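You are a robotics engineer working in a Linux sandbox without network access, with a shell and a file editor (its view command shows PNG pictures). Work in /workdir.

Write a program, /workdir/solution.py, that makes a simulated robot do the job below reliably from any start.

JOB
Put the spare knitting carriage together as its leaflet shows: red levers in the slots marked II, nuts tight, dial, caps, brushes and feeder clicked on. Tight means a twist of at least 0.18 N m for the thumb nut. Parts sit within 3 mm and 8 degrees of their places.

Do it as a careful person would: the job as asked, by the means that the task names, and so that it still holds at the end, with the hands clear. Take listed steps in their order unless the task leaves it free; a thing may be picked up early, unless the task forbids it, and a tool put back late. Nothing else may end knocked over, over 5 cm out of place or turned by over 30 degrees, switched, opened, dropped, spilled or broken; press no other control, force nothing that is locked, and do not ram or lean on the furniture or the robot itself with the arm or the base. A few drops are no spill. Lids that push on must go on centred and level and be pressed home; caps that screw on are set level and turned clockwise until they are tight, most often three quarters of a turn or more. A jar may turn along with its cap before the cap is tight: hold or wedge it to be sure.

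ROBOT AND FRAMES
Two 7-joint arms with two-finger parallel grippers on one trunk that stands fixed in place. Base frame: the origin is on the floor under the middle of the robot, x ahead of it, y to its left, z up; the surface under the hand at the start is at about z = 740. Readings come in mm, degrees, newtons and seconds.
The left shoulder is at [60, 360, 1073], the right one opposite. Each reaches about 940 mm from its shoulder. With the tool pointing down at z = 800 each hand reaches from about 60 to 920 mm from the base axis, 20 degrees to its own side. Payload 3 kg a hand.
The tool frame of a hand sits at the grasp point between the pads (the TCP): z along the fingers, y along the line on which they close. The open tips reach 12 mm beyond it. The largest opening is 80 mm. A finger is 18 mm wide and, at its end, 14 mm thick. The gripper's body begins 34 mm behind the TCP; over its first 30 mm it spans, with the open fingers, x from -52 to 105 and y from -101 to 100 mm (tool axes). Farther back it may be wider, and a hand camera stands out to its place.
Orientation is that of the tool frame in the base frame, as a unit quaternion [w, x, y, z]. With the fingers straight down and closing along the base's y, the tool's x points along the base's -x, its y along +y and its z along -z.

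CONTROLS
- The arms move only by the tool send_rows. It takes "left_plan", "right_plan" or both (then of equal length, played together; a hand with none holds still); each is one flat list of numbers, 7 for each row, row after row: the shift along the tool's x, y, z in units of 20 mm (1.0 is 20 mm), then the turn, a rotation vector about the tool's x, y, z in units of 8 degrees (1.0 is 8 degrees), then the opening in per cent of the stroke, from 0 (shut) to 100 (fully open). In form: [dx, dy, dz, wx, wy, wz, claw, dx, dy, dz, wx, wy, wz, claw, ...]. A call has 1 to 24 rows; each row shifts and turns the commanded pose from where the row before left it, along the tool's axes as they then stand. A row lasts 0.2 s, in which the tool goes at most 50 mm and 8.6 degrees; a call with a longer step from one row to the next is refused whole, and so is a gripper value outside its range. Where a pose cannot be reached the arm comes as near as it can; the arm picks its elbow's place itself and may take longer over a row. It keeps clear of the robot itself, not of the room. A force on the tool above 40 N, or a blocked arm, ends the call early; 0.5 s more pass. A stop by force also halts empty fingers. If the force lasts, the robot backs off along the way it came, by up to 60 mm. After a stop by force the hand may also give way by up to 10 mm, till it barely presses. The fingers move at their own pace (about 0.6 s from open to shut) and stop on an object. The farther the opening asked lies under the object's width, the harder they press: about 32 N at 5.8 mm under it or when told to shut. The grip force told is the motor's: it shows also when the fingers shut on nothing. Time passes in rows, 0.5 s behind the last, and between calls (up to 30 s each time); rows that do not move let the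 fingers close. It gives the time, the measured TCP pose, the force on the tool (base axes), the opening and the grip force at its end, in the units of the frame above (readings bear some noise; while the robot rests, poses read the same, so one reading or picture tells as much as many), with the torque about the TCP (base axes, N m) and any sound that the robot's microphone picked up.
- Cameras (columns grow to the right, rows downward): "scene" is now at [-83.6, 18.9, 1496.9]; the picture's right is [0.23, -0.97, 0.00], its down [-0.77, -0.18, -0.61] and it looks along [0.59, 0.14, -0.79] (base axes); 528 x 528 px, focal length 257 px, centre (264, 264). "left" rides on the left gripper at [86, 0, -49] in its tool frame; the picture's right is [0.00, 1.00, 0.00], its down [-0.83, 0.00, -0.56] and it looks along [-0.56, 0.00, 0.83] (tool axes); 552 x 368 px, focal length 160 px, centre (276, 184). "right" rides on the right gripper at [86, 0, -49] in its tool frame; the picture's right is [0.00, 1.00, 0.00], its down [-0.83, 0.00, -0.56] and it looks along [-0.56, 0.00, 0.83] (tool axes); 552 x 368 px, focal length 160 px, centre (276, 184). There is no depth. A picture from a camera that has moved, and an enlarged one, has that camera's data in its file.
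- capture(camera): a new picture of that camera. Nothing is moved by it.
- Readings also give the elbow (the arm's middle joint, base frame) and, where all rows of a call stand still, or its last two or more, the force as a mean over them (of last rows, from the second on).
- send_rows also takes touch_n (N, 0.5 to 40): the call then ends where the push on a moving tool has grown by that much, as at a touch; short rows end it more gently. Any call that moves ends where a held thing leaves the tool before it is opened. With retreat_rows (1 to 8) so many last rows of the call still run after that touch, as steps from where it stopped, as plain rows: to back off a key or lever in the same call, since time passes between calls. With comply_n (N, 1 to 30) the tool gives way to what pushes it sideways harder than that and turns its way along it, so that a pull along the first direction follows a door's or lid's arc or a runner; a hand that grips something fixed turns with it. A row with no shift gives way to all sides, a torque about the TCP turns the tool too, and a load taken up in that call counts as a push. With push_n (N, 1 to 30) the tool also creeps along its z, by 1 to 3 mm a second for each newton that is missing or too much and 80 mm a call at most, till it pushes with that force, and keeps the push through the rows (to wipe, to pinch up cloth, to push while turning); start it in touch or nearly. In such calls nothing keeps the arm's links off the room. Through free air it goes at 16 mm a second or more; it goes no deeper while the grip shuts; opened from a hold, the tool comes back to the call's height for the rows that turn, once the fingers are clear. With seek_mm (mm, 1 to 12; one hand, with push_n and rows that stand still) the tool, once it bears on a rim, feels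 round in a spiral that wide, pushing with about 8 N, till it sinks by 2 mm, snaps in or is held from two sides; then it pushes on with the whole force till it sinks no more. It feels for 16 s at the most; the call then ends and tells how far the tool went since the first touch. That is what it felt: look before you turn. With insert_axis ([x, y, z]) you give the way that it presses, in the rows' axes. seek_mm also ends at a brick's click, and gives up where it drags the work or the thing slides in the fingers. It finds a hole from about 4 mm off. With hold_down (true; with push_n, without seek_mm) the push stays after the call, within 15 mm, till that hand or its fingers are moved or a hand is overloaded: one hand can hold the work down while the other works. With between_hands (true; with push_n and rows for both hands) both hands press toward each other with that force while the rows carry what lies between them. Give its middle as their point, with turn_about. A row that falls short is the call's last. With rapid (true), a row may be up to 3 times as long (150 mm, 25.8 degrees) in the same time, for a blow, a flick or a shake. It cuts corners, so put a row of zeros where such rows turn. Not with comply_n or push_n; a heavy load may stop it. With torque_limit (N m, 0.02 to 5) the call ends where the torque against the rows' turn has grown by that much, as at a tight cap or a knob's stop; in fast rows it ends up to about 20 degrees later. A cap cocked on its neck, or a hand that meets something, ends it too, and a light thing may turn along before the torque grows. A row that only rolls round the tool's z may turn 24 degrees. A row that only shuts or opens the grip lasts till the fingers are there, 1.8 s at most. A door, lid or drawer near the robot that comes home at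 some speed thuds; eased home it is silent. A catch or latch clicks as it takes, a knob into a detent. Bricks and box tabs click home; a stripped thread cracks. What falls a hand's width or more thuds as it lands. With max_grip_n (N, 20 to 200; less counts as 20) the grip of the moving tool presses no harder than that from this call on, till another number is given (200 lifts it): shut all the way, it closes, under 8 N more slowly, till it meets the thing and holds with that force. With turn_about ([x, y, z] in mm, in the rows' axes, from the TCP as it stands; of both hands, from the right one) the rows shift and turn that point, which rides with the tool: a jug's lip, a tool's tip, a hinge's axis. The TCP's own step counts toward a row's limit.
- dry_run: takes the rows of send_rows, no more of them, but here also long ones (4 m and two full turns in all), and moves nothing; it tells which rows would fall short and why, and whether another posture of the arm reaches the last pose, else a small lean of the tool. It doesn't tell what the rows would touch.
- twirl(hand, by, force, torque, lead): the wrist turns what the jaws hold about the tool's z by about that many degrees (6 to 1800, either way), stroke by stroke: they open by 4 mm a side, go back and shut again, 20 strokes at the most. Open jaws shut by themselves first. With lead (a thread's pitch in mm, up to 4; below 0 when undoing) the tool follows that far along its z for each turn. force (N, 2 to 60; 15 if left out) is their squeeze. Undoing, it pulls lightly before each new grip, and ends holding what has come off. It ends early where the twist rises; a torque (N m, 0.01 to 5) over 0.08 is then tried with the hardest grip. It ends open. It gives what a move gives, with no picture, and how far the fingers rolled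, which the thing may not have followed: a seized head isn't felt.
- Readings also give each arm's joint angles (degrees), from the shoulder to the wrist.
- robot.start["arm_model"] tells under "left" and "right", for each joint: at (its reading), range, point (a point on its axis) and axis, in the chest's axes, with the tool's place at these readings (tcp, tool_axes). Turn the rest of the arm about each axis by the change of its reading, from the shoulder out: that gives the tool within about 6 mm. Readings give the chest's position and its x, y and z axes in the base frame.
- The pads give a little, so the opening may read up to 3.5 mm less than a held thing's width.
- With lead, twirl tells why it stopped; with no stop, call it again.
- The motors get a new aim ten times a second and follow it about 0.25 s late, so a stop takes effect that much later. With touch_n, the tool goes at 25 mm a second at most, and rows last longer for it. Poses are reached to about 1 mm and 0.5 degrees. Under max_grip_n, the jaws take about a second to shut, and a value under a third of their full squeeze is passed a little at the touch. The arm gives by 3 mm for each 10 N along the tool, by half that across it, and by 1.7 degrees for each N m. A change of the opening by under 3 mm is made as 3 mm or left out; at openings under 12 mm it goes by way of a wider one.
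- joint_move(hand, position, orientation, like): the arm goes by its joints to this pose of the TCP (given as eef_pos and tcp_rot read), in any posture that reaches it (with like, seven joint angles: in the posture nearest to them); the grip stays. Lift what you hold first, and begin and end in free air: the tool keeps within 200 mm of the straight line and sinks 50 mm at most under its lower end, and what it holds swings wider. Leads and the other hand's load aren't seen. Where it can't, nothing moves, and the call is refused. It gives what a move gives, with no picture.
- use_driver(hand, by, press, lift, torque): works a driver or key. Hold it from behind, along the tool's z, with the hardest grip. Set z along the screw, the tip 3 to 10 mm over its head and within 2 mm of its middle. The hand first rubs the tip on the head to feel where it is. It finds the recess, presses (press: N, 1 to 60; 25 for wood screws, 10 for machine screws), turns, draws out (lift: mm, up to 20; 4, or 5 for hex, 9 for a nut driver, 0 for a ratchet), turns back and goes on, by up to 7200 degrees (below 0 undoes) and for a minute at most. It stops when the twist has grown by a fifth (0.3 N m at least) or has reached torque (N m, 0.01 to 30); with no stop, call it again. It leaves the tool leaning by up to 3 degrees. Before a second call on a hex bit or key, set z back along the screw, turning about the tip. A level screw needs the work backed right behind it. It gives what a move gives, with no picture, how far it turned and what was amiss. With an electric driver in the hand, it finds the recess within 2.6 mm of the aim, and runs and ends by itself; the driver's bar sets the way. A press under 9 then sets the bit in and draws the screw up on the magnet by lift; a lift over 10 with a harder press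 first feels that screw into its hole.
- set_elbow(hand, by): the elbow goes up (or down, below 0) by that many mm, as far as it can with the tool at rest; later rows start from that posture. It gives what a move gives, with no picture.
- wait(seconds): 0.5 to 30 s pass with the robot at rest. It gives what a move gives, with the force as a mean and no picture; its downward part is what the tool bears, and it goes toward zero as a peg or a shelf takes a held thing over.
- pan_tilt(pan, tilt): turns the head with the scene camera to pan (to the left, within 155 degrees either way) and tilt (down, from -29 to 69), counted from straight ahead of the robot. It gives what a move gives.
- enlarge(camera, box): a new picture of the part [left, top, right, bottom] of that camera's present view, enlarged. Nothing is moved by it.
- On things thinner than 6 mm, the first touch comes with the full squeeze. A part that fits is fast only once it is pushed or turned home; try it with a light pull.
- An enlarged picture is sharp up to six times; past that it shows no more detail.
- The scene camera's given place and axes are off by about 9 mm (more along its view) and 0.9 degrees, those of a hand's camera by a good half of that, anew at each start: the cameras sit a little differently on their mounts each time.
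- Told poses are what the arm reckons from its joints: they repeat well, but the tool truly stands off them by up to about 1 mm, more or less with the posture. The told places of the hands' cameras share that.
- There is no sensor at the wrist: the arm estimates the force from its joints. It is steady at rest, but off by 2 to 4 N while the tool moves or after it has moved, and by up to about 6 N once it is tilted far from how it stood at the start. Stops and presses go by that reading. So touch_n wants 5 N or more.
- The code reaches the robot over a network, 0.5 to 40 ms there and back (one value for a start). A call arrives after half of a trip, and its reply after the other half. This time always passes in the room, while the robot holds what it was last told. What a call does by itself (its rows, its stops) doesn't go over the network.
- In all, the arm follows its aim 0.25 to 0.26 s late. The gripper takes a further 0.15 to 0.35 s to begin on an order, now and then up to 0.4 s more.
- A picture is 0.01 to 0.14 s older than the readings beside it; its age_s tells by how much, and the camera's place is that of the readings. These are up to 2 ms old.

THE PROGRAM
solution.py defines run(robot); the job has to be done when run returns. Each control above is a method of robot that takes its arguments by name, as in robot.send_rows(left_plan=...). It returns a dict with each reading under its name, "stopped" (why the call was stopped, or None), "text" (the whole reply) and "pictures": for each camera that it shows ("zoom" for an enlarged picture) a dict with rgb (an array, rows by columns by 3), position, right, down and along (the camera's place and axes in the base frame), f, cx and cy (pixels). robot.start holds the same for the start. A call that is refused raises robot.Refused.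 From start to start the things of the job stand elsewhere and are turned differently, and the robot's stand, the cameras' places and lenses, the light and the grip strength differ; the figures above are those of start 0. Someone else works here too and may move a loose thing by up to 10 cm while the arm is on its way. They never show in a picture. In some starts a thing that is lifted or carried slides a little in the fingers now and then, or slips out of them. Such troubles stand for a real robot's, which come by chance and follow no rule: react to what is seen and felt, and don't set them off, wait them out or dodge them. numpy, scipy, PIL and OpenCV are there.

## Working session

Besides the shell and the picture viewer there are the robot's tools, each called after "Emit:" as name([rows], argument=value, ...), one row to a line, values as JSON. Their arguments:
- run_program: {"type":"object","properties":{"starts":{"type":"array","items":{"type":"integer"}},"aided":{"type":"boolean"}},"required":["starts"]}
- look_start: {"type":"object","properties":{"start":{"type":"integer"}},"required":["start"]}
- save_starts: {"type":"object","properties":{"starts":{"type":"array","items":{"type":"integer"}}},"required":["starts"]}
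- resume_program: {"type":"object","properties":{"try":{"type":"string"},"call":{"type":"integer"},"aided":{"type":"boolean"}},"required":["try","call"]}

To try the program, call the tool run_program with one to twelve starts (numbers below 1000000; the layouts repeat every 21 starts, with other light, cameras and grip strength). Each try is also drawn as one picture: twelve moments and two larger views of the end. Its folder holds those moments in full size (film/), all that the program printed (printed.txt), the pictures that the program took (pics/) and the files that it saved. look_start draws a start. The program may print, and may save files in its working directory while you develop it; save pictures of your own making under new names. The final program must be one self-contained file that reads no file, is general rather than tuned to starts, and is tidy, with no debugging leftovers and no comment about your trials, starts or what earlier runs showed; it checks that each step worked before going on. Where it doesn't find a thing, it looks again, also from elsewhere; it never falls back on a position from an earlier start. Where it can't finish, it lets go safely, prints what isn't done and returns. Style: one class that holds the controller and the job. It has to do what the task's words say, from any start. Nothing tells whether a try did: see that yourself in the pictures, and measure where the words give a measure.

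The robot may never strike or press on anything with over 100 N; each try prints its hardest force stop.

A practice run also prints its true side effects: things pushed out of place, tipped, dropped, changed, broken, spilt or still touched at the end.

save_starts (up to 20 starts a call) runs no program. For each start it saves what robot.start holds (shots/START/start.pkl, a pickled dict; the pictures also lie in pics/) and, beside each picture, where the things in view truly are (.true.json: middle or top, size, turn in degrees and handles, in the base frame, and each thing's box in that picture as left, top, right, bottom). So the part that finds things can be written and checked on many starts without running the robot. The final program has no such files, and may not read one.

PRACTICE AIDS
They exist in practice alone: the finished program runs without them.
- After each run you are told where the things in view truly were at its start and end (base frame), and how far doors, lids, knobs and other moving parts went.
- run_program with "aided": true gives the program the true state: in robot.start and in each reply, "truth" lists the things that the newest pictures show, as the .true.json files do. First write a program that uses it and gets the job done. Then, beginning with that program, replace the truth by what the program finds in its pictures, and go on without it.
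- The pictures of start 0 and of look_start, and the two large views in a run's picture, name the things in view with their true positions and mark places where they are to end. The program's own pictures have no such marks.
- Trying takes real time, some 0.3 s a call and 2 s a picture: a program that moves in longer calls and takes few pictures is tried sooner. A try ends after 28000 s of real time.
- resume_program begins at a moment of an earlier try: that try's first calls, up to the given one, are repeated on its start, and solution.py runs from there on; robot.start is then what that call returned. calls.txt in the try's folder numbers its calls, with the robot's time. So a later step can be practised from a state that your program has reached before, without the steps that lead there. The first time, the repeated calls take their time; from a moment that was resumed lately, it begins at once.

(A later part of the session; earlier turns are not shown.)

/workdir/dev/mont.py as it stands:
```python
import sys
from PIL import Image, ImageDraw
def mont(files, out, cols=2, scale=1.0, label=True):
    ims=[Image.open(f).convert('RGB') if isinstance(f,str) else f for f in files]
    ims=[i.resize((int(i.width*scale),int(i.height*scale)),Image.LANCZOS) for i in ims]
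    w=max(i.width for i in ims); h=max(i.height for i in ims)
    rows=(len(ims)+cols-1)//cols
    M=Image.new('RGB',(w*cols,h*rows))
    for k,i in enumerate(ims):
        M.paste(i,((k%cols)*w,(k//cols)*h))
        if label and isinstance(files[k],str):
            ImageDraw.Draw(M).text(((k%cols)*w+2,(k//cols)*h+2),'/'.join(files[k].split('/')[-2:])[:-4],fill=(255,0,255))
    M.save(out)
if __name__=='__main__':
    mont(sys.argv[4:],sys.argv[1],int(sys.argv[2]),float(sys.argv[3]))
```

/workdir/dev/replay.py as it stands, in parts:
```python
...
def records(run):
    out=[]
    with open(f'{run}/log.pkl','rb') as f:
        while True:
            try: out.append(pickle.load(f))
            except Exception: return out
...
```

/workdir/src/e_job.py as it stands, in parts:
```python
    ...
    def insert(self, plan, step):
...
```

View /tmp/m.png

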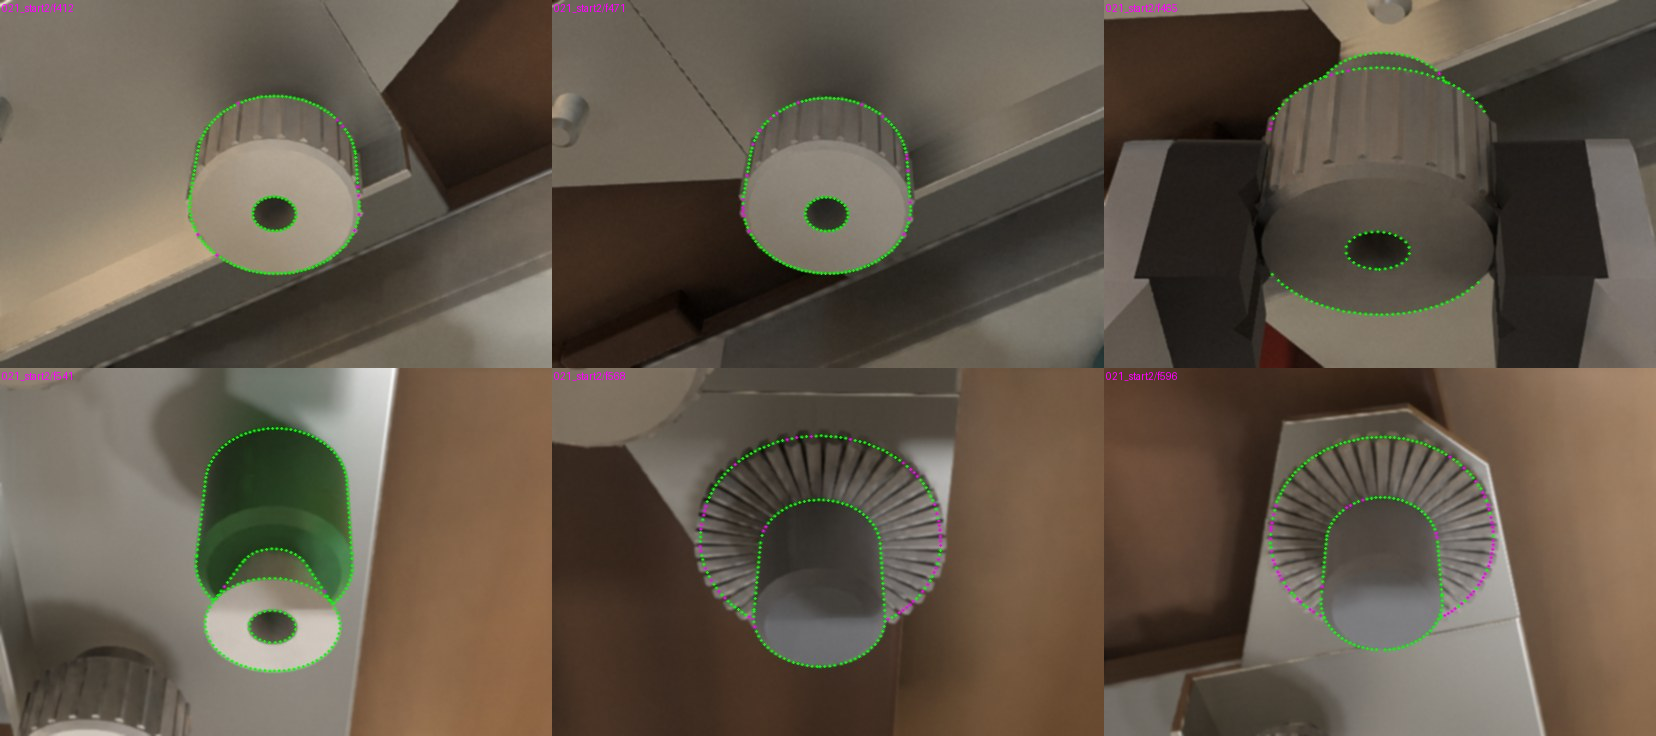

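```bash
cd /workdir && cat > /tmp/a.py <<'E'
import sys; sys.path.insert(0,'dev')
from replay import *
R=records('runs/021_start2')
for k in list(range(412,457))+list(range(471,517)):
    n,a,r=R[k]
    if n!='send_rows': continue
    print(k, len(a['left_plan'])//7, np.array(r['left_eef_pos']), np.array(r['left_tcp_rot']), 'w',r['left_gripper_width'],'g',r['left_grip_force'],'F',r['left_contact_force'],'T',r['left_wrist_torque'], r['stopped'], r.get('heard'))
E
python3 /tmp/a.py
```

```text
413 15 [617.8 144.  819.4] [ 0.   -0.39  0.92 -0.  ] w 34.1 g 0.1 F [1.0, -0.1, 1.3] T [0.14, 0.11, 0.03] None None
414 12 [618.2 144.7 789.5] [ 0.   -0.39  0.92 -0.  ] w 34.1 g 0.0 F [1.4, -1.7, 2.6] T [0.35, 0.12, 0.02] None None
415 16 [618.5 144.4 789.1] [ 0.   -0.39  0.92 -0.  ] w 32.6 g 0.1 F [1.0, -0.4, -0.3] T [0.11, 0.05, -0.02] None None
416 16 [618.  144.1 788.6] [-0.   -0.39  0.92 -0.  ] w 33.1 g 0.0 F [1.6, -0.3, 0.8] T [0.04, -0.01, 0.0] None None
417 16 [618.1 144.2 789.2] [ 0.   -0.39  0.92 -0.  ] w 32.9 g 0.0 F [1.4, 0.9, 1.7] T [-0.03, 0.23, 0.11] None None
418 16 [618.  144.1 789.4] [-0.   -0.39  0.92 -0.  ] w 33.4 g 0.1 F [2.1, 1.3, 0.8] T [-0.07, 0.21, 0.02] None None
419 16 [618.1 144.6 788.8] [-0.   -0.39  0.92 -0.  ] w 33.1 g 0.0 F [2.3, 0.4, 1.3] T [-0.07, 0.25, -0.03] None None
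420 16 [617.9 144.1 789.1] [-0.   -0.39  0.92 -0.  ] w 33.1 g 0.1 F [-0.5, 0.4, 0.4] T [0.1, 0.0, 0.0] None None
421 16 [618.3 144.1 789.7] [-0.   -0.39  0.92 -0.  ] w 33.4 g 0.0 F [1.3, -0.3, 0.7] T [0.07, 0.09, -0.06] None None
422 16 [618.3 144.  788.8] [-0.   -0.39  0.92 -0.  ] w 33.1 g 0.0 F [1.9, 0.1, 0.4] T [0.06, 0.12, -0.04] None None
423 16 [618.1 144.3 789.3] [ 0.   -0.39  0.92  0.  ] w 33.1 g 0.0 F [0.1, 0.9, 0.8] T [-0.13, 0.06, 0.0] None None
424 16 [618.1 144.4 789.1] [-0.   -0.39  0.92  0.  ] w 33.4 g 0.0 F [0.8, 0.8, 1.6] T [-0.04, 0.0, 0.06] None None
425 16 [618.3 144.2 789. ] [ 0.   -0.39  0.92  0.  ] w 33.1 g 0.1 F [2.7, -0.1, 0.6] T [-0.01, 0.24, -0.06] None None
426 16 [618.1 144.1 789.1] [-0.   -0.39  0.92 -0.  ] w 33.1 g 0.0 F [1.3, 0.1, 0.9] T [0.01, 0.05, -0.05] None None
427 16 [618.4 144.5 789.5] [ 0.   -0.39  0.92 -0.  ] w 33.4 g 0.0 F [1.8, 0.7, -0.5] T [-0.03, 0.26, -0.06] None None
428 16 [618.1 144.2 789.5] [ 0.   -0.39  0.92  0.  ] w 32.9 g 0.1 F [1.9, -0.1, 0.6] T [0.0, 0.14, -0.04] None None
429 16 [618.4 144.6 789.5] [-0.   -0.39  0.92  0.  ] w 33.1 g 0.1 F [0.8, 0.0, 0.8] T [0.15, 0.08, 0.06] None None
430 16 [617.6 144.6 788.9] [ 0.   -0.39  0.92 -0.  ] w 33.4 g 0.1 F [0.7, 0.5, 0.4] T [0.1, 0.06, 0.0] None None
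431 16 [617.8 144.4 789.6] [-0.   -0.39  0.92 -0.  ] w 32.9 g 0.1 F [1.3, 0.7, 0.9] T [0.05, 0.15, 0.0] None None
432 16 [617.8 143.9 789. ] [-0.   -0.39  0.92 -0.  ] w 33.1 g 0.1 F [2.1, 0.8, 0.2] T [-0.04, 0.24, -0.01] None None
433 3 [617.9 144.3 789.2] [-0.   -0.35  0.94 -0.  ] w 33.1 g 0.2 F [1.3, 0.3, 1.1] T [0.0, 0.11, -0.03] None None
434 3 [618.  144.3 789.1] [ 0.   -0.3   0.95 -0.  ] w 33.1 g 0.0 F [1.1, -0.3, 0.9] T [0.14, 0.17, -0.01] None None
435 3 [617.9 144.3 788.9] [ 0.   -0.26  0.97 -0.  ] w 33.1 g 0.0 F [1.8, -0.1, 1.2] T [-0.03, 0.22, 0.02] None None
436 3 [617.7 144.  788.8] [ 0.   -0.21  0.98 -0.  ] w 33.1 g 0.0 F [1.2, 0.2, -0.2] T [0.04, 0.16, 0.08] None None
437 3 [617.7 144.1 788.7] [ 0.   -0.16  0.99 -0.  ] w 33.1 g 0.1 F [1.2, 0.3, -0.6] T [0.05, 0.09, 0.0] None None
438 3 [617.6 144.8 789.2] [ 0.   -0.12  0.99 -0.  ] w 33.1 g 0.1 F [2.0, 1.2, 0.4] T [-0.02, 0.26, -0.05] None None
439 3 [617.6 144.4 789.2] [ 0.   -0.07  1.   -0.  ] w 24.0 g 37.1 F [1.3, 0.2, 1.1] T [0.13, 0.13, -0.05] None None
440 3 [617.6 144.3 789.2] [ 0.   -0.02  1.   -0.  ] w 24.0 g 37.0 F [1.4, -0.6, 0.3] T [-0.09, 0.19, 0.08] None None
441 3 [617.6 144.3 789.2] [ 0.    0.02  1.   -0.  ] w 24.0 g 36.8 F [0.7, 0.2, 1.7] T [0.12, 0.13, 0.05] None None
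442 3 [617.6 144.3 789.2] [ 0.    0.07  1.   -0.  ] w 24.0 g 36.8 F [3.0, -1.0, 1.2] T [0.22, 0.15, 0.09] None None
443 3 [617.7 144.4 789.2] [ 0.    0.12  0.99 -0.  ] w 24.0 g 37.3 F [1.5, 0.0, 1.3] T [0.15, 0.26, 0.14] None None
444 3 [617.7 144.4 789.2] [ 0.    0.16  0.99 -0.  ] w 24.0 g 37.1 F [3.5, 0.4, 0.2] T [-0.03, 0.34, 0.22] None None
445 3 [617.7 144.4 789.2] [-0.    0.21  0.98 -0.  ] w 24.0 g 36.8 F [0.1, -0.7, 1.8] T [0.21, 0.04, 0.03] None None
446 3 [617.7 144.4 789.2] [ 0.    0.25  0.97 -0.  ] w 24.0 g 37.2 F [2.6, 0.3, 1.4] T [0.18, 0.13, 0.15] None None
447 3 [617.7 144.4 789.3] [-0.    0.3   0.95 -0.  ] w 24.0 g 36.7 F [0.3, 1.6, 1.4] T [-0.24, 0.28, 0.34] None None
448 3 [617.8 144.3 789.3] [ 0.    0.34  0.94 -0.  ] w 24.0 g 36.8 F [-0.2, 0.4, 2.9] T [-0.16, 0.34, 0.34] None None
449 3 [617.8 144.3 789.5] [ 0.    0.39  0.92 -0.  ] w 24.2 g 37.0 F [0.1, 0.5, 2.3] T [0.05, 0.24, 0.33] None None
450 3 [617.8 144.3 789.5] [0.   0.43 0.9  0.  ] w 24.7 g 37.3 F [0.7, 0.0, 0.6] T [0.14, -0.14, 0.24] None None
451 3 [617.8 144.4 789.5] [0.   0.47 0.88 0.  ] w 24.7 g 36.7 F [2.2, 0.6, 1.3] T [-0.2, 0.38, 0.4] None None
452 3 [617.7 144.4 789.6] [0.   0.52 0.86 0.  ] w 24.7 g 36.8 F [0.5, 0.8, 0.1] T [-0.1, 0.26, 0.03] None None
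453 3 [617.7 144.5 789.6] [0.   0.56 0.83 0.  ] w 24.2 g 37.0 F [0.3, 2.3, 1.8] T [-0.13, 0.11, -0.12] None None
454 3 [617.7 144.5 789.6] [0.   0.59 0.8  0.  ] w 24.0 g 37.0 F [2.6, 0.4, -0.6] T [0.06, 0.24, 0.1] None None
455 3 [617.6 144.5 789.6] [0.   0.59 0.8  0.  ] w 32.9 g 0.0 F [1.6, 0.4, -0.5] T [0.07, 0.14, -0.04] None None
456 7 [617.8 144.5 833.8] [0.   0.59 0.8  0.  ] w 32.9 g 0.0 F [1.1, 0.2, 0.3] T [0.02, 0.15, -0.1] None None
472 18 [618.   58.1 819.1] [-0.   -0.56  0.83  0.  ] w 34.1 g 0.1 F [0.9, 1.3, 1.7] T [-0.13, 0.02, 0.03] None None
473 12 [618.1  57.7 789.4] [-0.   -0.56  0.83  0.  ] w 34.1 g 0.0 F [1.5, 0.0, 2.5] T [0.03, 0.23, 0.04] None None
474 16 [618.5  58.  789. ] [-0.   -0.56  0.82 -0.  ] w 33.1 g 0.1 F [0.7, 0.6, -0.7] T [-0.14, 0.07, 0.04] None None
475 16 [618.3  58.2 789.1] [-0.   -0.56  0.83  0.  ] w 32.4 g 0.1 F [2.4, 0.8, 1.1] T [-0.01, 0.25, -0.1] None None
476 16 [617.9  58.  789.3] [-0.   -0.56  0.82 -0.  ] w 32.6 g 0.2 F [2.4, -0.4, 0.9] T [0.07, 0.29, -0.07] None None
477 16 [618.5  57.9 789.5] [-0.   -0.57  0.82  0.  ] w 32.4 g 0.1 F [2.4, 0.7, 1.8] T [0.03, 0.26, -0.01] None None
478 16 [617.7  58.2 788.9] [-0.   -0.56  0.83 -0.  ] w 33.4 g 0.0 F [1.6, 1.6, 1.1] T [-0.24, 0.16, 0.09] None None
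479 16 [618.4  57.7 789.2] [-0.   -0.56  0.83  0.  ] w 32.6 g 0.0 F [1.1, 0.7, 0.8] T [-0.02, -0.01, 0.01] None None
480 16 [618.   57.5 788.9] [-0.   -0.57  0.82  0.  ] w 32.6 g 0.0 F [1.6, -0.2, 0.9] T [-0.04, 0.24, -0.13] None None
481 16 [618.   58.  789.1] [-0.   -0.56  0.83  0.  ] w 33.4 g 0.0 F [1.5, 0.7, 0.4] T [-0.06, 0.16, 0.04] None None
482 16 [618.2  58.4 788.8] [-0.   -0.57  0.82 -0.  ] w 33.4 g 0.1 F [0.7, 0.4, 1.4] T [0.06, 0.17, 0.01] None None
483 16 [617.9  58.  789. ] [-0.   -0.57  0.82 -0.  ] w 33.4 g 0.1 F [2.4, 1.3, 1.3] T [-0.07, 0.2, 0.04] None None
484 16 [617.8  58.2 789.2] [ 0.   -0.57  0.82 -0.  ] w 33.4 g 0.0 F [2.2, -0.1, 0.9] T [0.08, 0.1, -0.07] None None
485 16 [618.   58.3 789.2] [-0.   -0.57  0.82 -0.  ] w 32.9 g 0.1 F [0.6, 0.1, 0.9] T [0.03, 0.08, 0.02] None None
486 16 [618.1  57.6 789.3] [ 0.   -0.56  0.82 -0.  ] w 32.6 g 0.0 F [2.2, 1.4, 0.3] T [-0.13, 0.14, 0.01] None None
487 16 [618.   57.6 789.2] [-0.   -0.56  0.82 -0.  ] w 32.6 g 0.1 F [0.4, 1.0, 0.8] T [-0.1, -0.02, 0.04] None None
488 16 [618.3  58.1 788.5] [-0.   -0.57  0.82 -0.  ] w 32.6 g 0.0 F [0.3, 0.5, 1.2] T [0.06, 0.05, 0.05] None None
489 16 [618.3  58.1 788.7] [-0.   -0.57  0.82 -0.  ] w 32.4 g 0.1 F [1.3, 0.7, -0.9] T [-0.07, 0.09, -0.03] None None
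490 16 [617.7  58.1 789. ] [-0.   -0.56  0.82 -0.  ] w 33.4 g 0.0 F [2.1, 0.5, 0.4] T [0.01, 0.14, 0.09] None None
491 16 [618.   57.9 789.1] [-0.   -0.57  0.82 -0.  ] w 33.1 g 0.1 F [0.8, 0.2, 1.0] T [0.05, 0.11, -0.06] None None
492 16 [618.1  57.7 788.9] [-0.   -0.57  0.82 -0.  ] w 32.9 g 0.1 F [2.6, 0.5, 1.2] T [0.04, 0.43, -0.06] None None
493 3 [618.1  57.4 789.1] [-0.   -0.53  0.85 -0.  ] w 32.9 g 0.0 F [2.4, 0.4, 0.2] T [-0.03, 0.28, 0.0] None None
494 3 [618.3  57.7 789.1] [-0.   -0.49  0.87 -0.  ] w 32.9 g 0.1 F [-0.1, 0.7, 0.2] T [0.01, 0.08, -0.09] None None
495 3 [617.6  57.4 788.8] [-0.   -0.45  0.9  -0.  ] w 32.9 g 0.0 F [1.3, 0.7, 0.2] T [0.0, 0.14, 0.04] None None
496 3 [618.1  58.3 788.8] [-0.   -0.41  0.91 -0.  ] w 32.9 g 0.1 F [0.4, 0.6, 0.8] T [-0.01, 0.06, 0.01] None None
497 3 [617.9  57.9 788.8] [-0.   -0.36  0.93 -0.  ] w 32.9 g 0.1 F [1.6, -0.2, 0.8] T [0.1, 0.1, 0.01] None None
498 3 [618.   58.  788.8] [-0.   -0.32  0.95 -0.  ] w 32.9 g 0.0 F [1.2, -0.1, 0.6] T [0.07, -0.01, -0.06] None None
499 3 [617.7  57.8 788.8] [-0.   -0.28  0.96  0.  ] w 24.0 g 36.6 F [0.5, 1.0, 0.8] T [-0.17, -0.08, 0.09] None None
500 3 [618.1  58.1 788.8] [-0.   -0.24  0.97  0.  ] w 24.0 g 37.1 F [0.9, -0.5, 0.6] T [0.13, 0.16, 0.08] None None
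501 3 [618.2  58.  788.7] [-0.   -0.19  0.98  0.  ] w 24.0 g 37.1 F [-0.2, 0.2, 0.2] T [-0.03, -0.09, -0.04] None None
502 3 [618.2  58.  788.7] [-0.   -0.15  0.99  0.  ] w 24.2 g 37.1 F [0.9, 1.1, 1.0] T [-0.08, 0.06, 0.0] None None
503 3 [618.2  58.  788.7] [-0.   -0.1   0.99  0.  ] w 24.2 g 36.7 F [1.1, 0.6, 1.4] T [-0.03, 0.14, 0.0] None None
504 3 [618.2  57.9 788.7] [-0.   -0.06  1.    0.  ] w 24.2 g 36.6 F [2.5, 0.2, 1.2] T [-0.05, -0.02, 0.2] None None
505 3 [618.3  57.9 788.7] [-0.   -0.02  1.    0.  ] w 24.5 g 37.3 F [2.3, -0.7, 0.5] T [-0.09, 0.27, 0.32] None None
506 3 [618.3  57.9 788.7] [-0.    0.03  1.    0.  ] w 24.7 g 36.8 F [0.1, 0.4, 1.7] T [0.1, 0.07, 0.19] None None
507 3 [618.4  57.8 788.7] [-0.    0.07  1.    0.  ] w 25.0 g 37.0 F [0.1, 1.1, 0.1] T [-0.03, 0.13, 0.14] None None
508 3 [618.4  57.8 788.6] [-0.    0.12  0.99 -0.  ] w 25.2 g 36.8 F [1.6, -1.4, 1.0] T [0.03, 0.15, 0.17] None None
509 3 [618.5  57.7 788.6] [-0.    0.17  0.99 -0.  ] w 25.0 g 36.9 F [1.6, 0.0, 1.0] T [0.01, 0.32, 0.2] None None
510 3 [618.5  57.6 788.6] [-0.    0.21  0.98  0.  ] w 25.0 g 37.1 F [2.7, -0.3, 0.7] T [0.12, 0.22, 0.12] None None
511 3 [618.5  57.5 788.6] [-0.    0.26  0.97  0.  ] w 24.5 g 37.2 F [-0.3, 1.0, 1.6] T [0.05, -0.11, 0.01] None None
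512 3 [618.   57.8 788.6] [-0.    0.3   0.95  0.  ] w 24.0 g 37.0 F [3.1, -0.5, 0.3] T [-0.07, 0.2, 0.25] None None
513 3 [618.2  57.6 788.6] [-0.    0.34  0.94  0.  ] w 24.2 g 37.5 F [-1.0, 0.8, 1.6] T [0.13, 0.18, 0.16] None None
514 3 [618.1  57.6 788.6] [-0.    0.38  0.93  0.  ] w 24.5 g 37.0 F [3.3, 0.2, 2.3] T [-0.17, 0.13, 0.31] None None
515 3 [618.2  57.6 788.7] [-0.    0.39  0.92  0.  ] w 33.4 g 0.2 F [1.1, 1.0, 2.2] T [-0.14, 0.01, 0.03] None None
516 7 [618.1  58.  833.5] [-0.    0.39  0.92  0.  ] w 33.4 g 0.1 F [1.5, 0.4, -0.8] T [-0.15, 0.1, -0.03] None None
```

View /workdir/runs/021_start2/film.png

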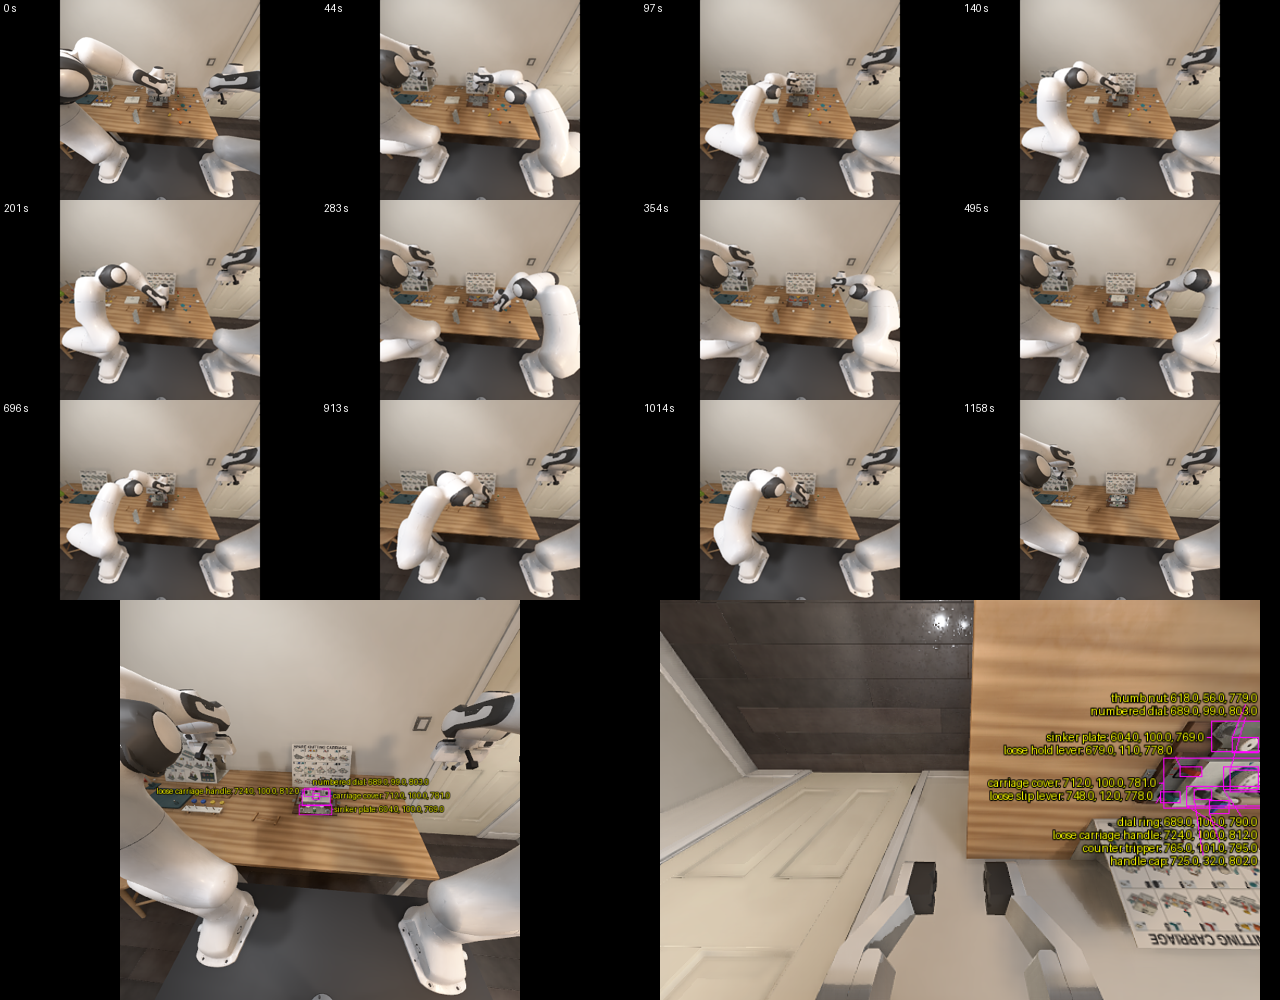

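```bash
cd /workdir && for s in 10 16; do echo == $s; grep -v -E ' (sight|held|slide|seated|down|closed) ' runs/021_start$s/notes.txt | cut -c1-230 | head -50; done; echo == 0; cat runs/021_start0/notes.txt | cut -c1-200 | tail -62 | head -52
```

```text
== 10
 33   57s base [639.59 49.62 762.47] 0.26 leaflet [158.19 32.43 -21.98] -3.25
 33   57s stock 20 ring(362,-233) dial(641,-301) nut(576,-120) cap(747,-383) nut(732,-173) stitch cam(412,-386) stitch cam(442,-122) cap(498,-50) slip lever(912,-180) hold lever(693,-473) slip lever(599,-356) brush(764,-463) tripp
 33   57s MOVE 0 stitch cam fit right cost 3.20 [0 0 0] from [412.35 -386.37] to [633.43 85.60]
 50  112s MOVE 1 stitch cam fit left cost 3.31 [0 0 0] from [442.38 -121.89] to [633.76 13.60]
 67  142s MOVE 2 raising cam fit left cost 9.71 [0 0 0] from [480.29 24.75] to [693.59 49.87]
 82  163s MOVE 3 hold lever fit right cost 4.73 [0 0 0] from [693.23 -473.17] to [630.19 137.58]
 99  195s MOVE 4 hold lever fetch right cost 25.19 [-28 0 0] from [922.69 -376.57] to [645.00 -205.00]
111  223s MOVE 4 hold lever fit right cost 3.45 [0 0 0] from [645.00 -205.00] to [631.00 -38.42]
126  244s MOVE 5 slip lever fit right cost 17.89 [8 0 0] from [598.94 -355.64] to [699.19 137.90]
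142  270s MOVE 6 slip lever fetch right cost 90.75 [50 -21 40] from [912.38 -180.26] to [645.00 -205.00]
144  276s TROUBLE the right hand did not arrive (stopped in row 18 (right hand): the force on the tool passed its limit at 40 N (the readings are from after the stop); the commanded pose is now the measured one)
146  279s MOVE 6 slip lever fetch right cost 90.75 [50 -21 40] from [912.38 -180.26] to [645.00 -205.00]
149  286s off by [-233.07 84.38 639.73] [-0.80 33.90 57.00 25.80 -29.30 98.50 -163.90]
152  301s TROUBLE the right hand did not arrive (None)
154  304s MOVE 6 slip lever fetch right cost 90.75 [50 -21 40] from [912.38 -180.26] to [645.00 -205.00]
157  310s off by [331.40 297.50 93.30] [-13.00 67.70 68.80 27.20 -26.80 61.90 -187.80]
159  313s TROUBLE the right hand did not arrive (None)
162  323s MOVE 6 slip lever fetch right cost 90.75 [50 -21 40] from [912.38 -180.26] to [645.00 -205.00]
164  330s off by [259.50 236.40 73.50] [-26.90 93.70 136.70 51.40 -87.60 93.00 -208.70]
166  331s TROUBLE the right hand did not arrive (None)
169  341s MOVE 6 slip lever fetch right cost 90.75 [50 -21 40] from [912.38 -180.26] to [645.00 -205.00]
171  348s off by [257.90 237.40 73.50] [-26.60 94.20 137.90 51.70 -88.70 93.70 -208.40]
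173  350s TROUBLE the right hand did not arrive (None)
176  360s MOVE 6 slip lever fetch right cost 90.75 [50 -21 40] from [912.38 -180.26] to [645.00 -205.00]
178  367s off by [256.90 238.10 73.20] [-27.40 93.90 136.30 52.40 -87.40 93.20 -209.00]
180  368s TROUBLE the right hand did not arrive (None)
183  378s MOVE 6 slip lever fetch right cost 90.75 [50 -21 40] from [912.38 -180.26] to [645.00 -205.00]
185  385s off by [255.40 239.00 73.40] [-27.00 95.10 138.30 53.40 -89.00 93.90 -208.40]
187  386s TROUBLE the right hand did not arrive (None)
190  396s MOVE 6 slip lever fetch right cost 90.75 [50 -21 40] from [912.38 -180.26] to [645.00 -205.00]
192  403s off by [253.80 239.60 73.50] [-28.60 94.10 134.80 54.20 -85.70 92.40 -208.80]
194  405s TROUBLE the right hand did not arrive (None)
197  415s MOVE 6 slip lever fetch right cost 90.75 [50 -21 40] from [912.38 -180.26] to [645.00 -205.00]
199  421s off by [252.80 239.50 73.60] [-28.90 94.10 134.60 54.70 -85.60 92.40 -208.60]
201  423s TROUBLE the right hand did not arrive (None)
204  433s MOVE 6 slip lever fetch right cost 90.75 [50 -21 40] from [912.38 -180.26] to [645.00 -205.00]
206  440s off by [250.50 240.50 73.80] [-28.70 94.50 135.50 55.00 -86.40 93.20 -208.60]
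208  441s TROUBLE the right hand did not arrive (None)
211  451s EXCEPTION Traceback (most recent call last):
  File "solution.py", line 1488, in run
    (job.assemble if RESUME else job.run)()
    ~~~~~~~~~~~~~~~~~~~~~~~~~~~~~~~~~~~~~^^
  File "solution.py", line 1372, in run
    self.assemble()
    ~~~~~~~~~~~~~^^
  File "solution.py", line 1379, in assemble
    self.do_step(step)
    ~~~~~~~~~~~~^^^^^^
  File "solution.py", line 1365, in do_step
    raise Trouble(f"the {step['kind']} would not go on")
== 16
 32   55s base [639.37 249.99 762.20] -0.20 leaflet [159.37 58.89 -22.09] 0.15
 32   55s stock 20 ring(706,-26) dial(644,-139) stitch cam(462,13) cap(500,-54) stitch cam(345,-28) nut(638,30) cap(802,-32) slip lever(470,237) slip lever(497,86) hold lever(556,-54) nut(865,-133) tripper(762,55) hold lever(874,8
 32   55s MOVE 0 stitch cam fit left cost 0.94 [0 0 0] from [344.82 -27.94] to [633.49 286.01]
 38   99s search stitch cam [0.96] [306.55 19.41 740.14]
 38   99s MOVE 0 stitch cam fit left cost 0.91 [0 0 0] from [306.55 19.41] to [633.49 286.01]
 54  124s MOVE 1 stitch cam fit left cost 5.42 [0 0 0] from [462.42 12.68] to [633.24 214.01]
 70  150s MOVE 2 raising cam fit left cost 10.74 [0 0 0] from [405.17 294.74] to [693.37 249.80]
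 91  184s MOVE 3 hold lever fit left cost 2.54 [0 0 0] from [555.75 -53.89] to [630.67 338.02]
107  211s MOVE 4 hold lever fetch right cost 52.82 [50 -7 -8] from [873.76 7.83] to [595.00 -55.00]
116  233s off by [91.19 20.65 1.49] [12.20 53.70 15.00 111.20 -0.30 -32.70 -189.00]
117  234s TROUBLE the right hand did not arrive (None)
118  235s off by [89.19 19.55 1.09] [12.20 53.50 14.90 111.60 -0.50 -32.90 -188.80]
119  236s EXCEPTION   self.do_step(step)
    ~~~~~~~~~~~~^^^^^^
  File "solution.py", line 1361, in do_step
    if self.carry_out(plan, step):
       ~~~~~~~~~~~~~~^^^^^^^^^^^^
  File "solution.py", line 1333, in carry_out
    self.put_down(self.setting_down(dict(plan, hold=inv(thing['held'])), self.heights([thing])))
    ~~~~~~~~~~~~~^^^^^^^^^^^^^^^^^^^^^^^^^^^^^^^^^^^^^^^^^^^^^^^^^^^^^^^^^^^^^^^^^^^^^^^^^^^^^^^
  File "solution.py", line 1212, in put_down
    self.travel(hand, lifted(seat, 20), thing)
    ~~~~~~~~~~~^^^^^^^^^^^^^^^^^^^^^^^^^^^^^^^
  File "solution.py", line 827, in travel
    raise Trouble(f'the {hand} hand did not arrive ({stopped})')
<run_path>.Trouble: the right hand did not arrive (None)

119  236s END real 202.09 cpu 45.80
== 0
129  240s slide [0.88 0.01 -0.49] [0.01 -1.13 -0.15] most 1.33 share 0.96 width 13.30
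131  243s down [-0.10 0.11 2.64] F [-0.90 2.20 8.80] w 13.30  
132  251s down [-0.50 2.81 1.14] F [0.70 0.60 1.50] w 13.30  it sank and bears again, or is held from two sides; the commanded pos the left tool went since the first touch: [-0.5, 2.7, -1.6]
136  255s seated [-0.25 0.70] 0.10 share 0.78
136  255s MOVE 6 slip lever fit left cost 1.63 [0 0 0] from [485.63 131.78] to [700.43 61.66]
138  258s sight score 0.86 share 1.00 moved [-3.66 1.10 -0.03] tilt 0.03
142  264s closed 13.30 of 14 at [-0.39 -0.15 0.47] F [0.10 1.50 1.30] 32.00
143  264s held [1.00 1.00] vs plan [-0.30 0.31 0.18] [0.27 0.69 -0.99]
145  269s slide [-0.63 -0.09 -0.19] [0.54 8.64 -0.03] most 6.89 share 0.77 width 13.30
147  272s down [-0.40 -0.56 4.98] F [-1.00 0.90 1.10] w 13.30 touch 
150  275s slide [1.09 -0.08 -1.42] [0.34 7.51 0.36] most 7.81 share 0.86 width 13.30
152  278s down [-0.60 -0.81 7.52] F [-0.30 1.20 0.10] w 13.30 touch 
153  295s down [-1.30 -3.41 3.82] F [1.80 -1.70 9.60] w 13.30  the left tool went since the first touch: [-1.1, -2.3, -3.2]
155  298s off by [-2.00 1.29 -5.48] [-7.40 54.60 36.40 92.40 -22.60 35.90 -58.50]
157  299s slide [1.60 -0.08 -1.98] [-0.26 6.52 0.54] most 7.70 share 0.84 width 13.30
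159  302s down [0.20 -3.45 7.39] F [0.20 -0.20 1.70] w 13.30 touch 
160  312s down [-1.10 -6.15 5.19] F [-2.30 1.50 1.00] w 13.30  it sank and bears again, or is held from two sides; the commanded pos the left tool went since the first touch: [-1.9, -2.2, -1.9]
161  314s TROUBLE the slip lever did not go into its place
163  320s put down [0.98 0.59 3.55] [-0.50 0.70 2.00] 13.30 touch 
166  324s MOVE 6 slip lever fit left cost 1.53 [0 0 0] from [470.00 95.00] to [700.43 61.66]
168  332s twisted [-124.40 -8.40 100.90 111.80 8.90 66.80 -27.00]
169  336s untwisted [-20.90 2.00 0.20 111.70 0.00 66.30 -20.60] None [589.90 560.00 1100.20]
172  343s sight score 0.89 share 1.00 moved [-2.34 -2.39 -0.07] tilt 0.01
176  350s closed 13.30 of 14 at [-0.63 0.27 0.30] F [0.20 1.80 1.30] 32.10
177  350s held [1.00 0.99] vs plan [-0.32 0.21 0.24] [-0.23 0.31 -0.14]
179  354s slide [-0.07 0.05 0.07] [-0.03 0.44 0.18] most 0.32 share 0.98 width 13.30
181  358s down [-0.70 -0.59 -0.17] F [0.90 1.20 3.40] w 13.30  
185  361s seated [-0.10 0.35] 0.07 share 0.85
185  361s MOVE 7 cover fit left cost 3.11 [0 0 0] from [666.55 482.96] to [639.92 149.31]
188  368s sight score 0.67 share 0.64 moved [-1.60 -0.15 0.46] tilt 0.06
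192  375s closed 47.70 of 48 at [-0.45 0.15 -0.47] F [0.10 2.10 0.50] 32.10
193  375s held [0.62 0.81] vs plan [0.01 0.02 -0.61] [-0.18 -0.35 -0.05]
194  379s DROPPED [647.20 351.50 840.60]
196  382s search cover [0.41 0.17 0.27] [661.72 361.19 740.99]
198  387s search cover [0.52 0.23 0.17] [658.74 363.78 740.32]
198  387s MOVE 7 cover fit left cost 2.39 [0 0 0] from [658.74 363.78] to [639.92 149.31]
200  394s sight score 0.39 share 0.44 moved [3.90 -1.40 -0.01] tilt 0.01
202  397s search cover [0.21 0.21 0.22] [586.65 357.51 740.23]
204  403s search cover [0.40 0.26 0.22] [658.98 359.72 740.55]
206  410s search cover [0.34 0.21 0.23 0.11] [661.73 361.82 740.32]
206  410s EXCEPTION (job.assemble if RESUME else job.run)()
    ~~~~~~~~~~~~~~~~~~~~~~~~~~~~~~~~~~~~~^^
  File "solution.py", line 1372, in run
    self.assemble()
    ~~~~~~~~~~~~~^^
  File "solution.py", line 1379, in assemble
    self.do_step(step)
    ~~~~~~~~~~~~^^^^^^
  File "solution.py", line 1361, in do_step
    if self.carry_out(plan, step):
       ~~~~~~~~~~~~~~^^^^^^^^^^^^
  File "solution.py", line 1318, in carry_out
```

```bash
cd /workdir && cat > /tmp/a.py <<'E'
import sys; sys.path.insert(0,'dev')
from replay import *
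R=records('runs/021_start10')
for k in range(140,150):
    n,a,r=R[k]
    if n!='send_rows': print(k,n); continue
    h='right'
    print(k, list(a), len(list(a.values())[0])//7, np.array(r[h+'_eef_pos']), np.array(r[h+'_tcp_rot']), 'F',r[h+'_contact_force'], r[h+'_joint angles'], r[h+'_elbow'], r['stopped'])
print(R[144][2]['text'][:1500])
import pprint; pprint.pprint(R[0][2]['arm_model'],width=200)
E
python3 /tmp/a.py; cat dev/plan2.py; cat dev/plan1.py
```

```text
140 ['right_plan'] 4 [697.3 152.5 800. ] [-0.    1.    0.    0.08] F [-1.7, 1.7, 0.2] [26.9, 74.7, 29.2, 44.9, -38.8, 59.9, -127.4] [331.1, -177.9, 1087.1] None
141 ['right_plan'] 4 [696.6 152.8 849.9] [-0.    1.    0.    0.08] F [1.4, 2.6, 0.1] [25.7, 69.0, 30.1, 48.5, -37.9, 62.4, -127.3] [330.8, -182.8, 1119.8] None
142 enlarge
143 ['right_plan'] 24 [ 696.7  151.9 1030.5] [-0.    1.    0.    0.08] F [-0.6, 1.2, -0.7] [31.7, 64.5, 30.2, 27.8, -33.3, 84.1, -134.4] [307.2, -159.0, 1144.0] None
144 ['right_plan'] 24 [600.4 -87.9 772.4] [-0.09  0.97  0.09  0.19] F [-1.2, 0.1, 0.8] [9.5, 39.8, 8.0, 117.9, -72.2, -1.4, -103.3] [318.8, -305.1, 1264.0] stopped in row 18 (right hand): the force on the tool passed its limit at 40 N (the readings are from after the stop); the commanded pose is now the measured one
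145 ['right_plan'] 3 [601.  -87.7 772.9] [-0.09  0.97  0.09  0.19] F [-1.1, 0.6, 0.6] [9.4, 39.8, 8.2, 117.8, -72.0, -1.1, -103.4] [318.8, -305.1, 1264.0] None
146 ['right_plan'] 7 [601.7 -87.9 823.6] [-0.09  0.97  0.09  0.19] F [-1.3, 1.0, -0.4] [-0.5, 33.4, 19.6, 122.9, -62.7, 4.6, -114.5] [299.0, -334.0, 1294.0] None
147 ['right_plan'] 24 [ 675.8 -114.9 1463.4] [-0.14  0.96  0.11  0.21] F [-2.8, 1.2, 0.2] [-0.3, 34.2, 57.2, 25.1, -29.9, 98.9, -163.9] [275.1, -292.0, 1309.0] None
148 ['right_plan'] 24 [ 676.6 -114.9 1462.8] [-0.14  0.96  0.11  0.21] F [-2.5, 0.8, -0.1] [-0.8, 33.9, 57.0, 25.9, -29.3, 98.5, -163.9] [274.1, -294.0, 1309.9] None
149 ['right_plan'] 1 [ 676.7 -114.9 1462.8] [-0.14  0.96  0.11  0.21] F [-2.6, 0.7, -0.3] [-0.8, 33.9, 57.0, 25.8, -29.3, 98.5, -163.9] [274.1, -294.0, 1309.9] None
t: 276.2
left_eef_pos: [590.5, 560.3, 1099.6]
left_tcp_rot: [-0.001, 0.001, 1.0, 0.001]
left_contact_force: [1.6, -0.3, 0.3]
left_wrist_torque: [0.15, 0.22, -0.12]
left_gripper_width: 34.0
left_grip_force: 0.1
left_joint angles: [-53.8, 2.5, 33.6, 111.6, -1.6, 66.3, -19.6]
left_elbow: [146.1, 399.1, 1386.0]
right_eef_pos: [600.4, -87.9, 772.4]
right_tcp_rot: [-0.09, 0.974, 0.089, 0.187]
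right_contact_force: [-1.2, 0.1, 0.8]
right_wrist_torque: [0.09, -0.22, -0.09]
right_gripper_width: 38.3
right_grip_force: 0.2
right_joint angles: [9.5, 39.8, 8.0, 117.9, -72.2, -1.4, -103.3]
right_elbow: [318.8, -305.1, 1264.0]
right joints allow a turn about the tool's z of: [350.0, -110.0]
chest position: [0.4, -0.1, 1072.8]
chest axes: [[1.0, 0.0, -0.0002], [0.0, 1.0, 0.0], [0.0002, 0.0, 1.0]]
head pan, tilt: [0.9, 49.9]
stops so far: 1, the hardest at 40 N
stopped in row 18 (right hand): the force on the tool passed its limit at 40 N (the readings are from after the stop); the commanded pose is now the measured one
{'left': {'at': [24.95, 23.96, 3.83, 86.38, -1.63, 69.64, 29.08],
          'axis': [[0.0, 0.0, -1.0], [0.4218, 0.9067, 0.0], [-0.3683, 0.1713, -0.9138], [0.4763, 0.8789, -0.0272], [-0.8201, 0.4551, 0.3467], [0.4851, 0.8745, -0.0005], [-0.0009, 0.001, 1.0]],
          'point': [[60.0, 360.0, 0.0], [60.0, 360.0, 0.0], [176.4, 305.9, 288.8], [242.2, 269.1, 255.3], [583.3, 82.6, 199.5], [583.3, 82.6, 199.5], [660.4, 39.8, 92.6]],
          'range': [[-164.0, 164.0], [-99.0, 99.0], [-164.0, 164.0], [6.0, 174.0], [-164.0, 164.0], [-33.0, 179.0], [-209.0, 119.0]],
          'slides': [False, False, False, False, False, False, False],
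          'tcp': [660.5, 39.7, -7.4],
          'tool_axes': [[-1.0, -0.001, -0.0009], [-0.001, 1.0, -0.001], [0.0009, -0.001, -1.0]]},
 'right': {'at': [-2.64, -39.33, 0.63, 153.34, 0.45, 66.01, -2.31],
           'axis': [[0.0, 0.0, 1.0], [0.046, 0.9989, 0.0], [-0.6331, 0.0291, 0.7735], [0.0375, 0.9993, -0.007], [0.9127, -0.0371, -0.407], [0.0407, 0.9992, 0.0003], [-0.0004, 0.0003, -1.0]],
           'point': [[60.0, -360.0, 0.0], [60.0, -360.0, 0.0], [-140.1, -350.8, 244.4], [-76.3, -352.8, 296.7], [307.8, -367.8, 215.8], [307.8, -367.8, 215.8], [395.7, -371.3, 108.8]],
           'range': [[-164.0, 164.0], [-99.0, 99.0], [-164.0, 164.0], [6.0, 174.0], [-164.0, 164.0], [-33.0, 179.0], [-209.0, 119.0]],
           'slides': [False, False, False, False, False, False, False],
           'tcp': [395.6, -371.3, 8.8],
           'tool_axes': [[-1.0, 0.0004, 0.0004], [0.0004, 1.0, 0.0003], [-0.0004, 0.0003, -1.0]]}}
from plan1 import *
def sim(n):
    j=job(n); msg=[]; t0=time.time()
    def carry_out(plan,step=None):
        t=plan['thing']
        if plan['fetching'] or plan['cost']>12: msg.append(f"{len(j.fitted)}:{'F' if plan['fetching'] else 'D'} {t['kind']} {plan['hand'][0]}{plan['cost']:.0f}"+(str(tuple(map(int,plan['angles']))).replace(' ','') if any(plan['angles']) else ''))
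        t['pose']=plan['goal']; return not plan['fetching']
    j.carry_out=carry_out; j.park=lambda h:0
    try: j.assemble()
    except Trouble as e: msg.append('FAIL '+str(e))
    return f"{n} ({time.time()-t0:.0f}s) "+', '.join(msg)
import lib; lib.checkpoint=lambda j:0; lib.note=lambda *a:0
if __name__=='__main__':
    from multiprocessing import Pool
    for r in Pool(2).imap(sim,[int(a) for a in sys.argv[1:]] or range(20)): print(r,flush=True)
from lib import *
LAY=pickle.load(open('/workdir/dev/lays.pkl','rb'))
def job(n):
    j=Job.__new__(Job); j.table=740.; j.base,j.leaflet,things=LAY[n]; j.loose=[dict(t) for t in things]; j.fitted=[]; return j
if __name__=='__main__':
  for n in range(20):
    j=job(n); msg=[]; G=j.heights(things=[])
    for t in j.loose:
        a=next(j.pick_ups(t,G,True),None)
        if not a or a['cost']>14:
            p=t['pose'][:2,3]; r=min(np.linalg.norm(p-shoulder(h)[:2]) for h in HANDS)
            msg.append(f"{t['kind']}@{p.round()} r{r:.0f} leaf{apply(inv(j.leaflet),t['pose'][:3,3])[:2].round()} "+(f"{a['cost']:.0f} {np.array(a['angles'])} spare {spare_reach(a['hand'],a['start']@a['hold']):.0f}" if a else 'NONE'))
    if msg: print(n,'\n   '.join(msg))
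```

```bash
cd /workdir/dev && time python3 plan2.py 2>&1 | cut -c1-420
```

```text
0 (3s) 19:F brush r47(-28,-14,0)
1 (3s) 6:F slip lever r52(-28,0,-32), 8:F tripper r23, 11:D handle l16(-16,0,0), 19:D brush r14(-8,0,0)
2 (3s) 3:F hold lever l30(28,0,8), 4:F hold lever r34(37,0,8), 8:D tripper r23(-16,0,0), 11:F handle l35(-28,14,0), 13:F cap l28
3 (2s) 8:D tripper r22(16,0,0), 10:F dial r29(-28,0,0), 11:F handle l30(-15,0,-24)
4 (3s) 0:F nut l25, 3:F hold lever r21(-15,0,0), 4:F hold lever l28, 5:F slip lever r16, 10:F dial r38(-28,-7,0), 11:F handle l26(0,21,0)
5 (3s) 0:F nut l17, 1:F stitch cam l31(0,7,0), 2:D raising cam l14, 16:F nut r21(-15,0,0)
6 (2s) 8:D tripper l23(16,0,0), 11:F handle l25(0,21,0), 17:F feeder r41(44,0,0)
7 (2s) 1:F stitch cam r38(-28,-7,0), 2:D raising cam l14, 6:F slip lever r25(-28,0,0), 8:D tripper r19(8,0,0), 11:F handle l23(0,14,0)
8 (2s) 2:D raising cam l12, 3:F hold lever r16, 11:F handle l23(0,14,0)
9 (3s) 1:D stitch cam l16(-8,0,0), 6:F slip lever r38(28,0,24), 11:F handle l33(28,14,0)
10 (2s) 4:D hold lever r24(-16,0,0), 5:D slip lever r17(-8,0,0), 6:F slip lever r73(-28,-21,-32), 19:D brush r23(-16,0,0)
11 (2s) 2:F raising cam l44(-15,0,0), 2:D raising cam l13, 8:F tripper r17, 8:D tripper l20(16,0,0), 16:F nut r24(-28,0,0), 18:D brush r19(-16,0,0), 19:D brush r23(-16,0,0)
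12 (2s) 0:F brush l17, 2:D raising cam l13, 9:F ring r36(44,0,0)
13 (2s) 1:D stitch cam l15(8,0,0), 2:D raising cam l22, 4:F hold lever r25(-28,0,0), 9:F ring r20, 10:F dial r25(-28,0,0), 11:F handle l28(0,21,0), 13:D cap l21(16,0,0)
14 (2s) 2:D raising cam l12, 8:F tripper r16, 11:F handle l46(-15,-21,16), 12:F cap r16, 19:D brush r17(-16,0,0)
15 (2s) 3:F hold lever r17, 8:D tripper r17(-8,0,0), 10:F dial r34(37,0,0), 17:F feeder r54(-28,-14,0), 19:D brush r17(-8,0,0)
16 (3s) 4:F hold lever r41(44,0,0), 8:F tripper l27(0,0,-8), 11:F handle l48(-15,-21,24), 13:D cap r17(-16,0,0), 16:F nut r25(-28,0,0), 18:F brush r16, 18:F brush r16
17 (3s) 6:D slip lever r15(-8,0,0), 11:D handle l21(-16,0,0), 12:F cap r25(-28,0,0), 13:F cap r25(-28,0,0), 17:F feeder r26
18 (2s) 0:F nut l17, 0:F stitch cam r27(0,-7,0), 1:F stitch cam r34(-28,0,8), 2:D raising cam l12, 8:D tripper r20(-16,0,0), 11:D handle l20(-16,0,0)
19 (2s) 2:F raising cam r17, 3:F hold lever r16, 8:F tripper r16, 11:F handle l43(-28,14,-24), 16:F nut r28(-28,0,0), 17:D feeder r21(-16,0,0)
real	0m27.505s
user	0m51.449s
sys	0m1.863s
```

```bash
cd /workdir && python3 dev/mont.py /tmp/m.png 3 1 runs/021_start0/f145.jpg runs/021_start0/f150.jpg runs/021_start0/f157.jpg runs/021_start0/f196.jpg runs/021_start0/f198.jpg runs/021_start0/f200.jpg
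```

```text
(no output)
```

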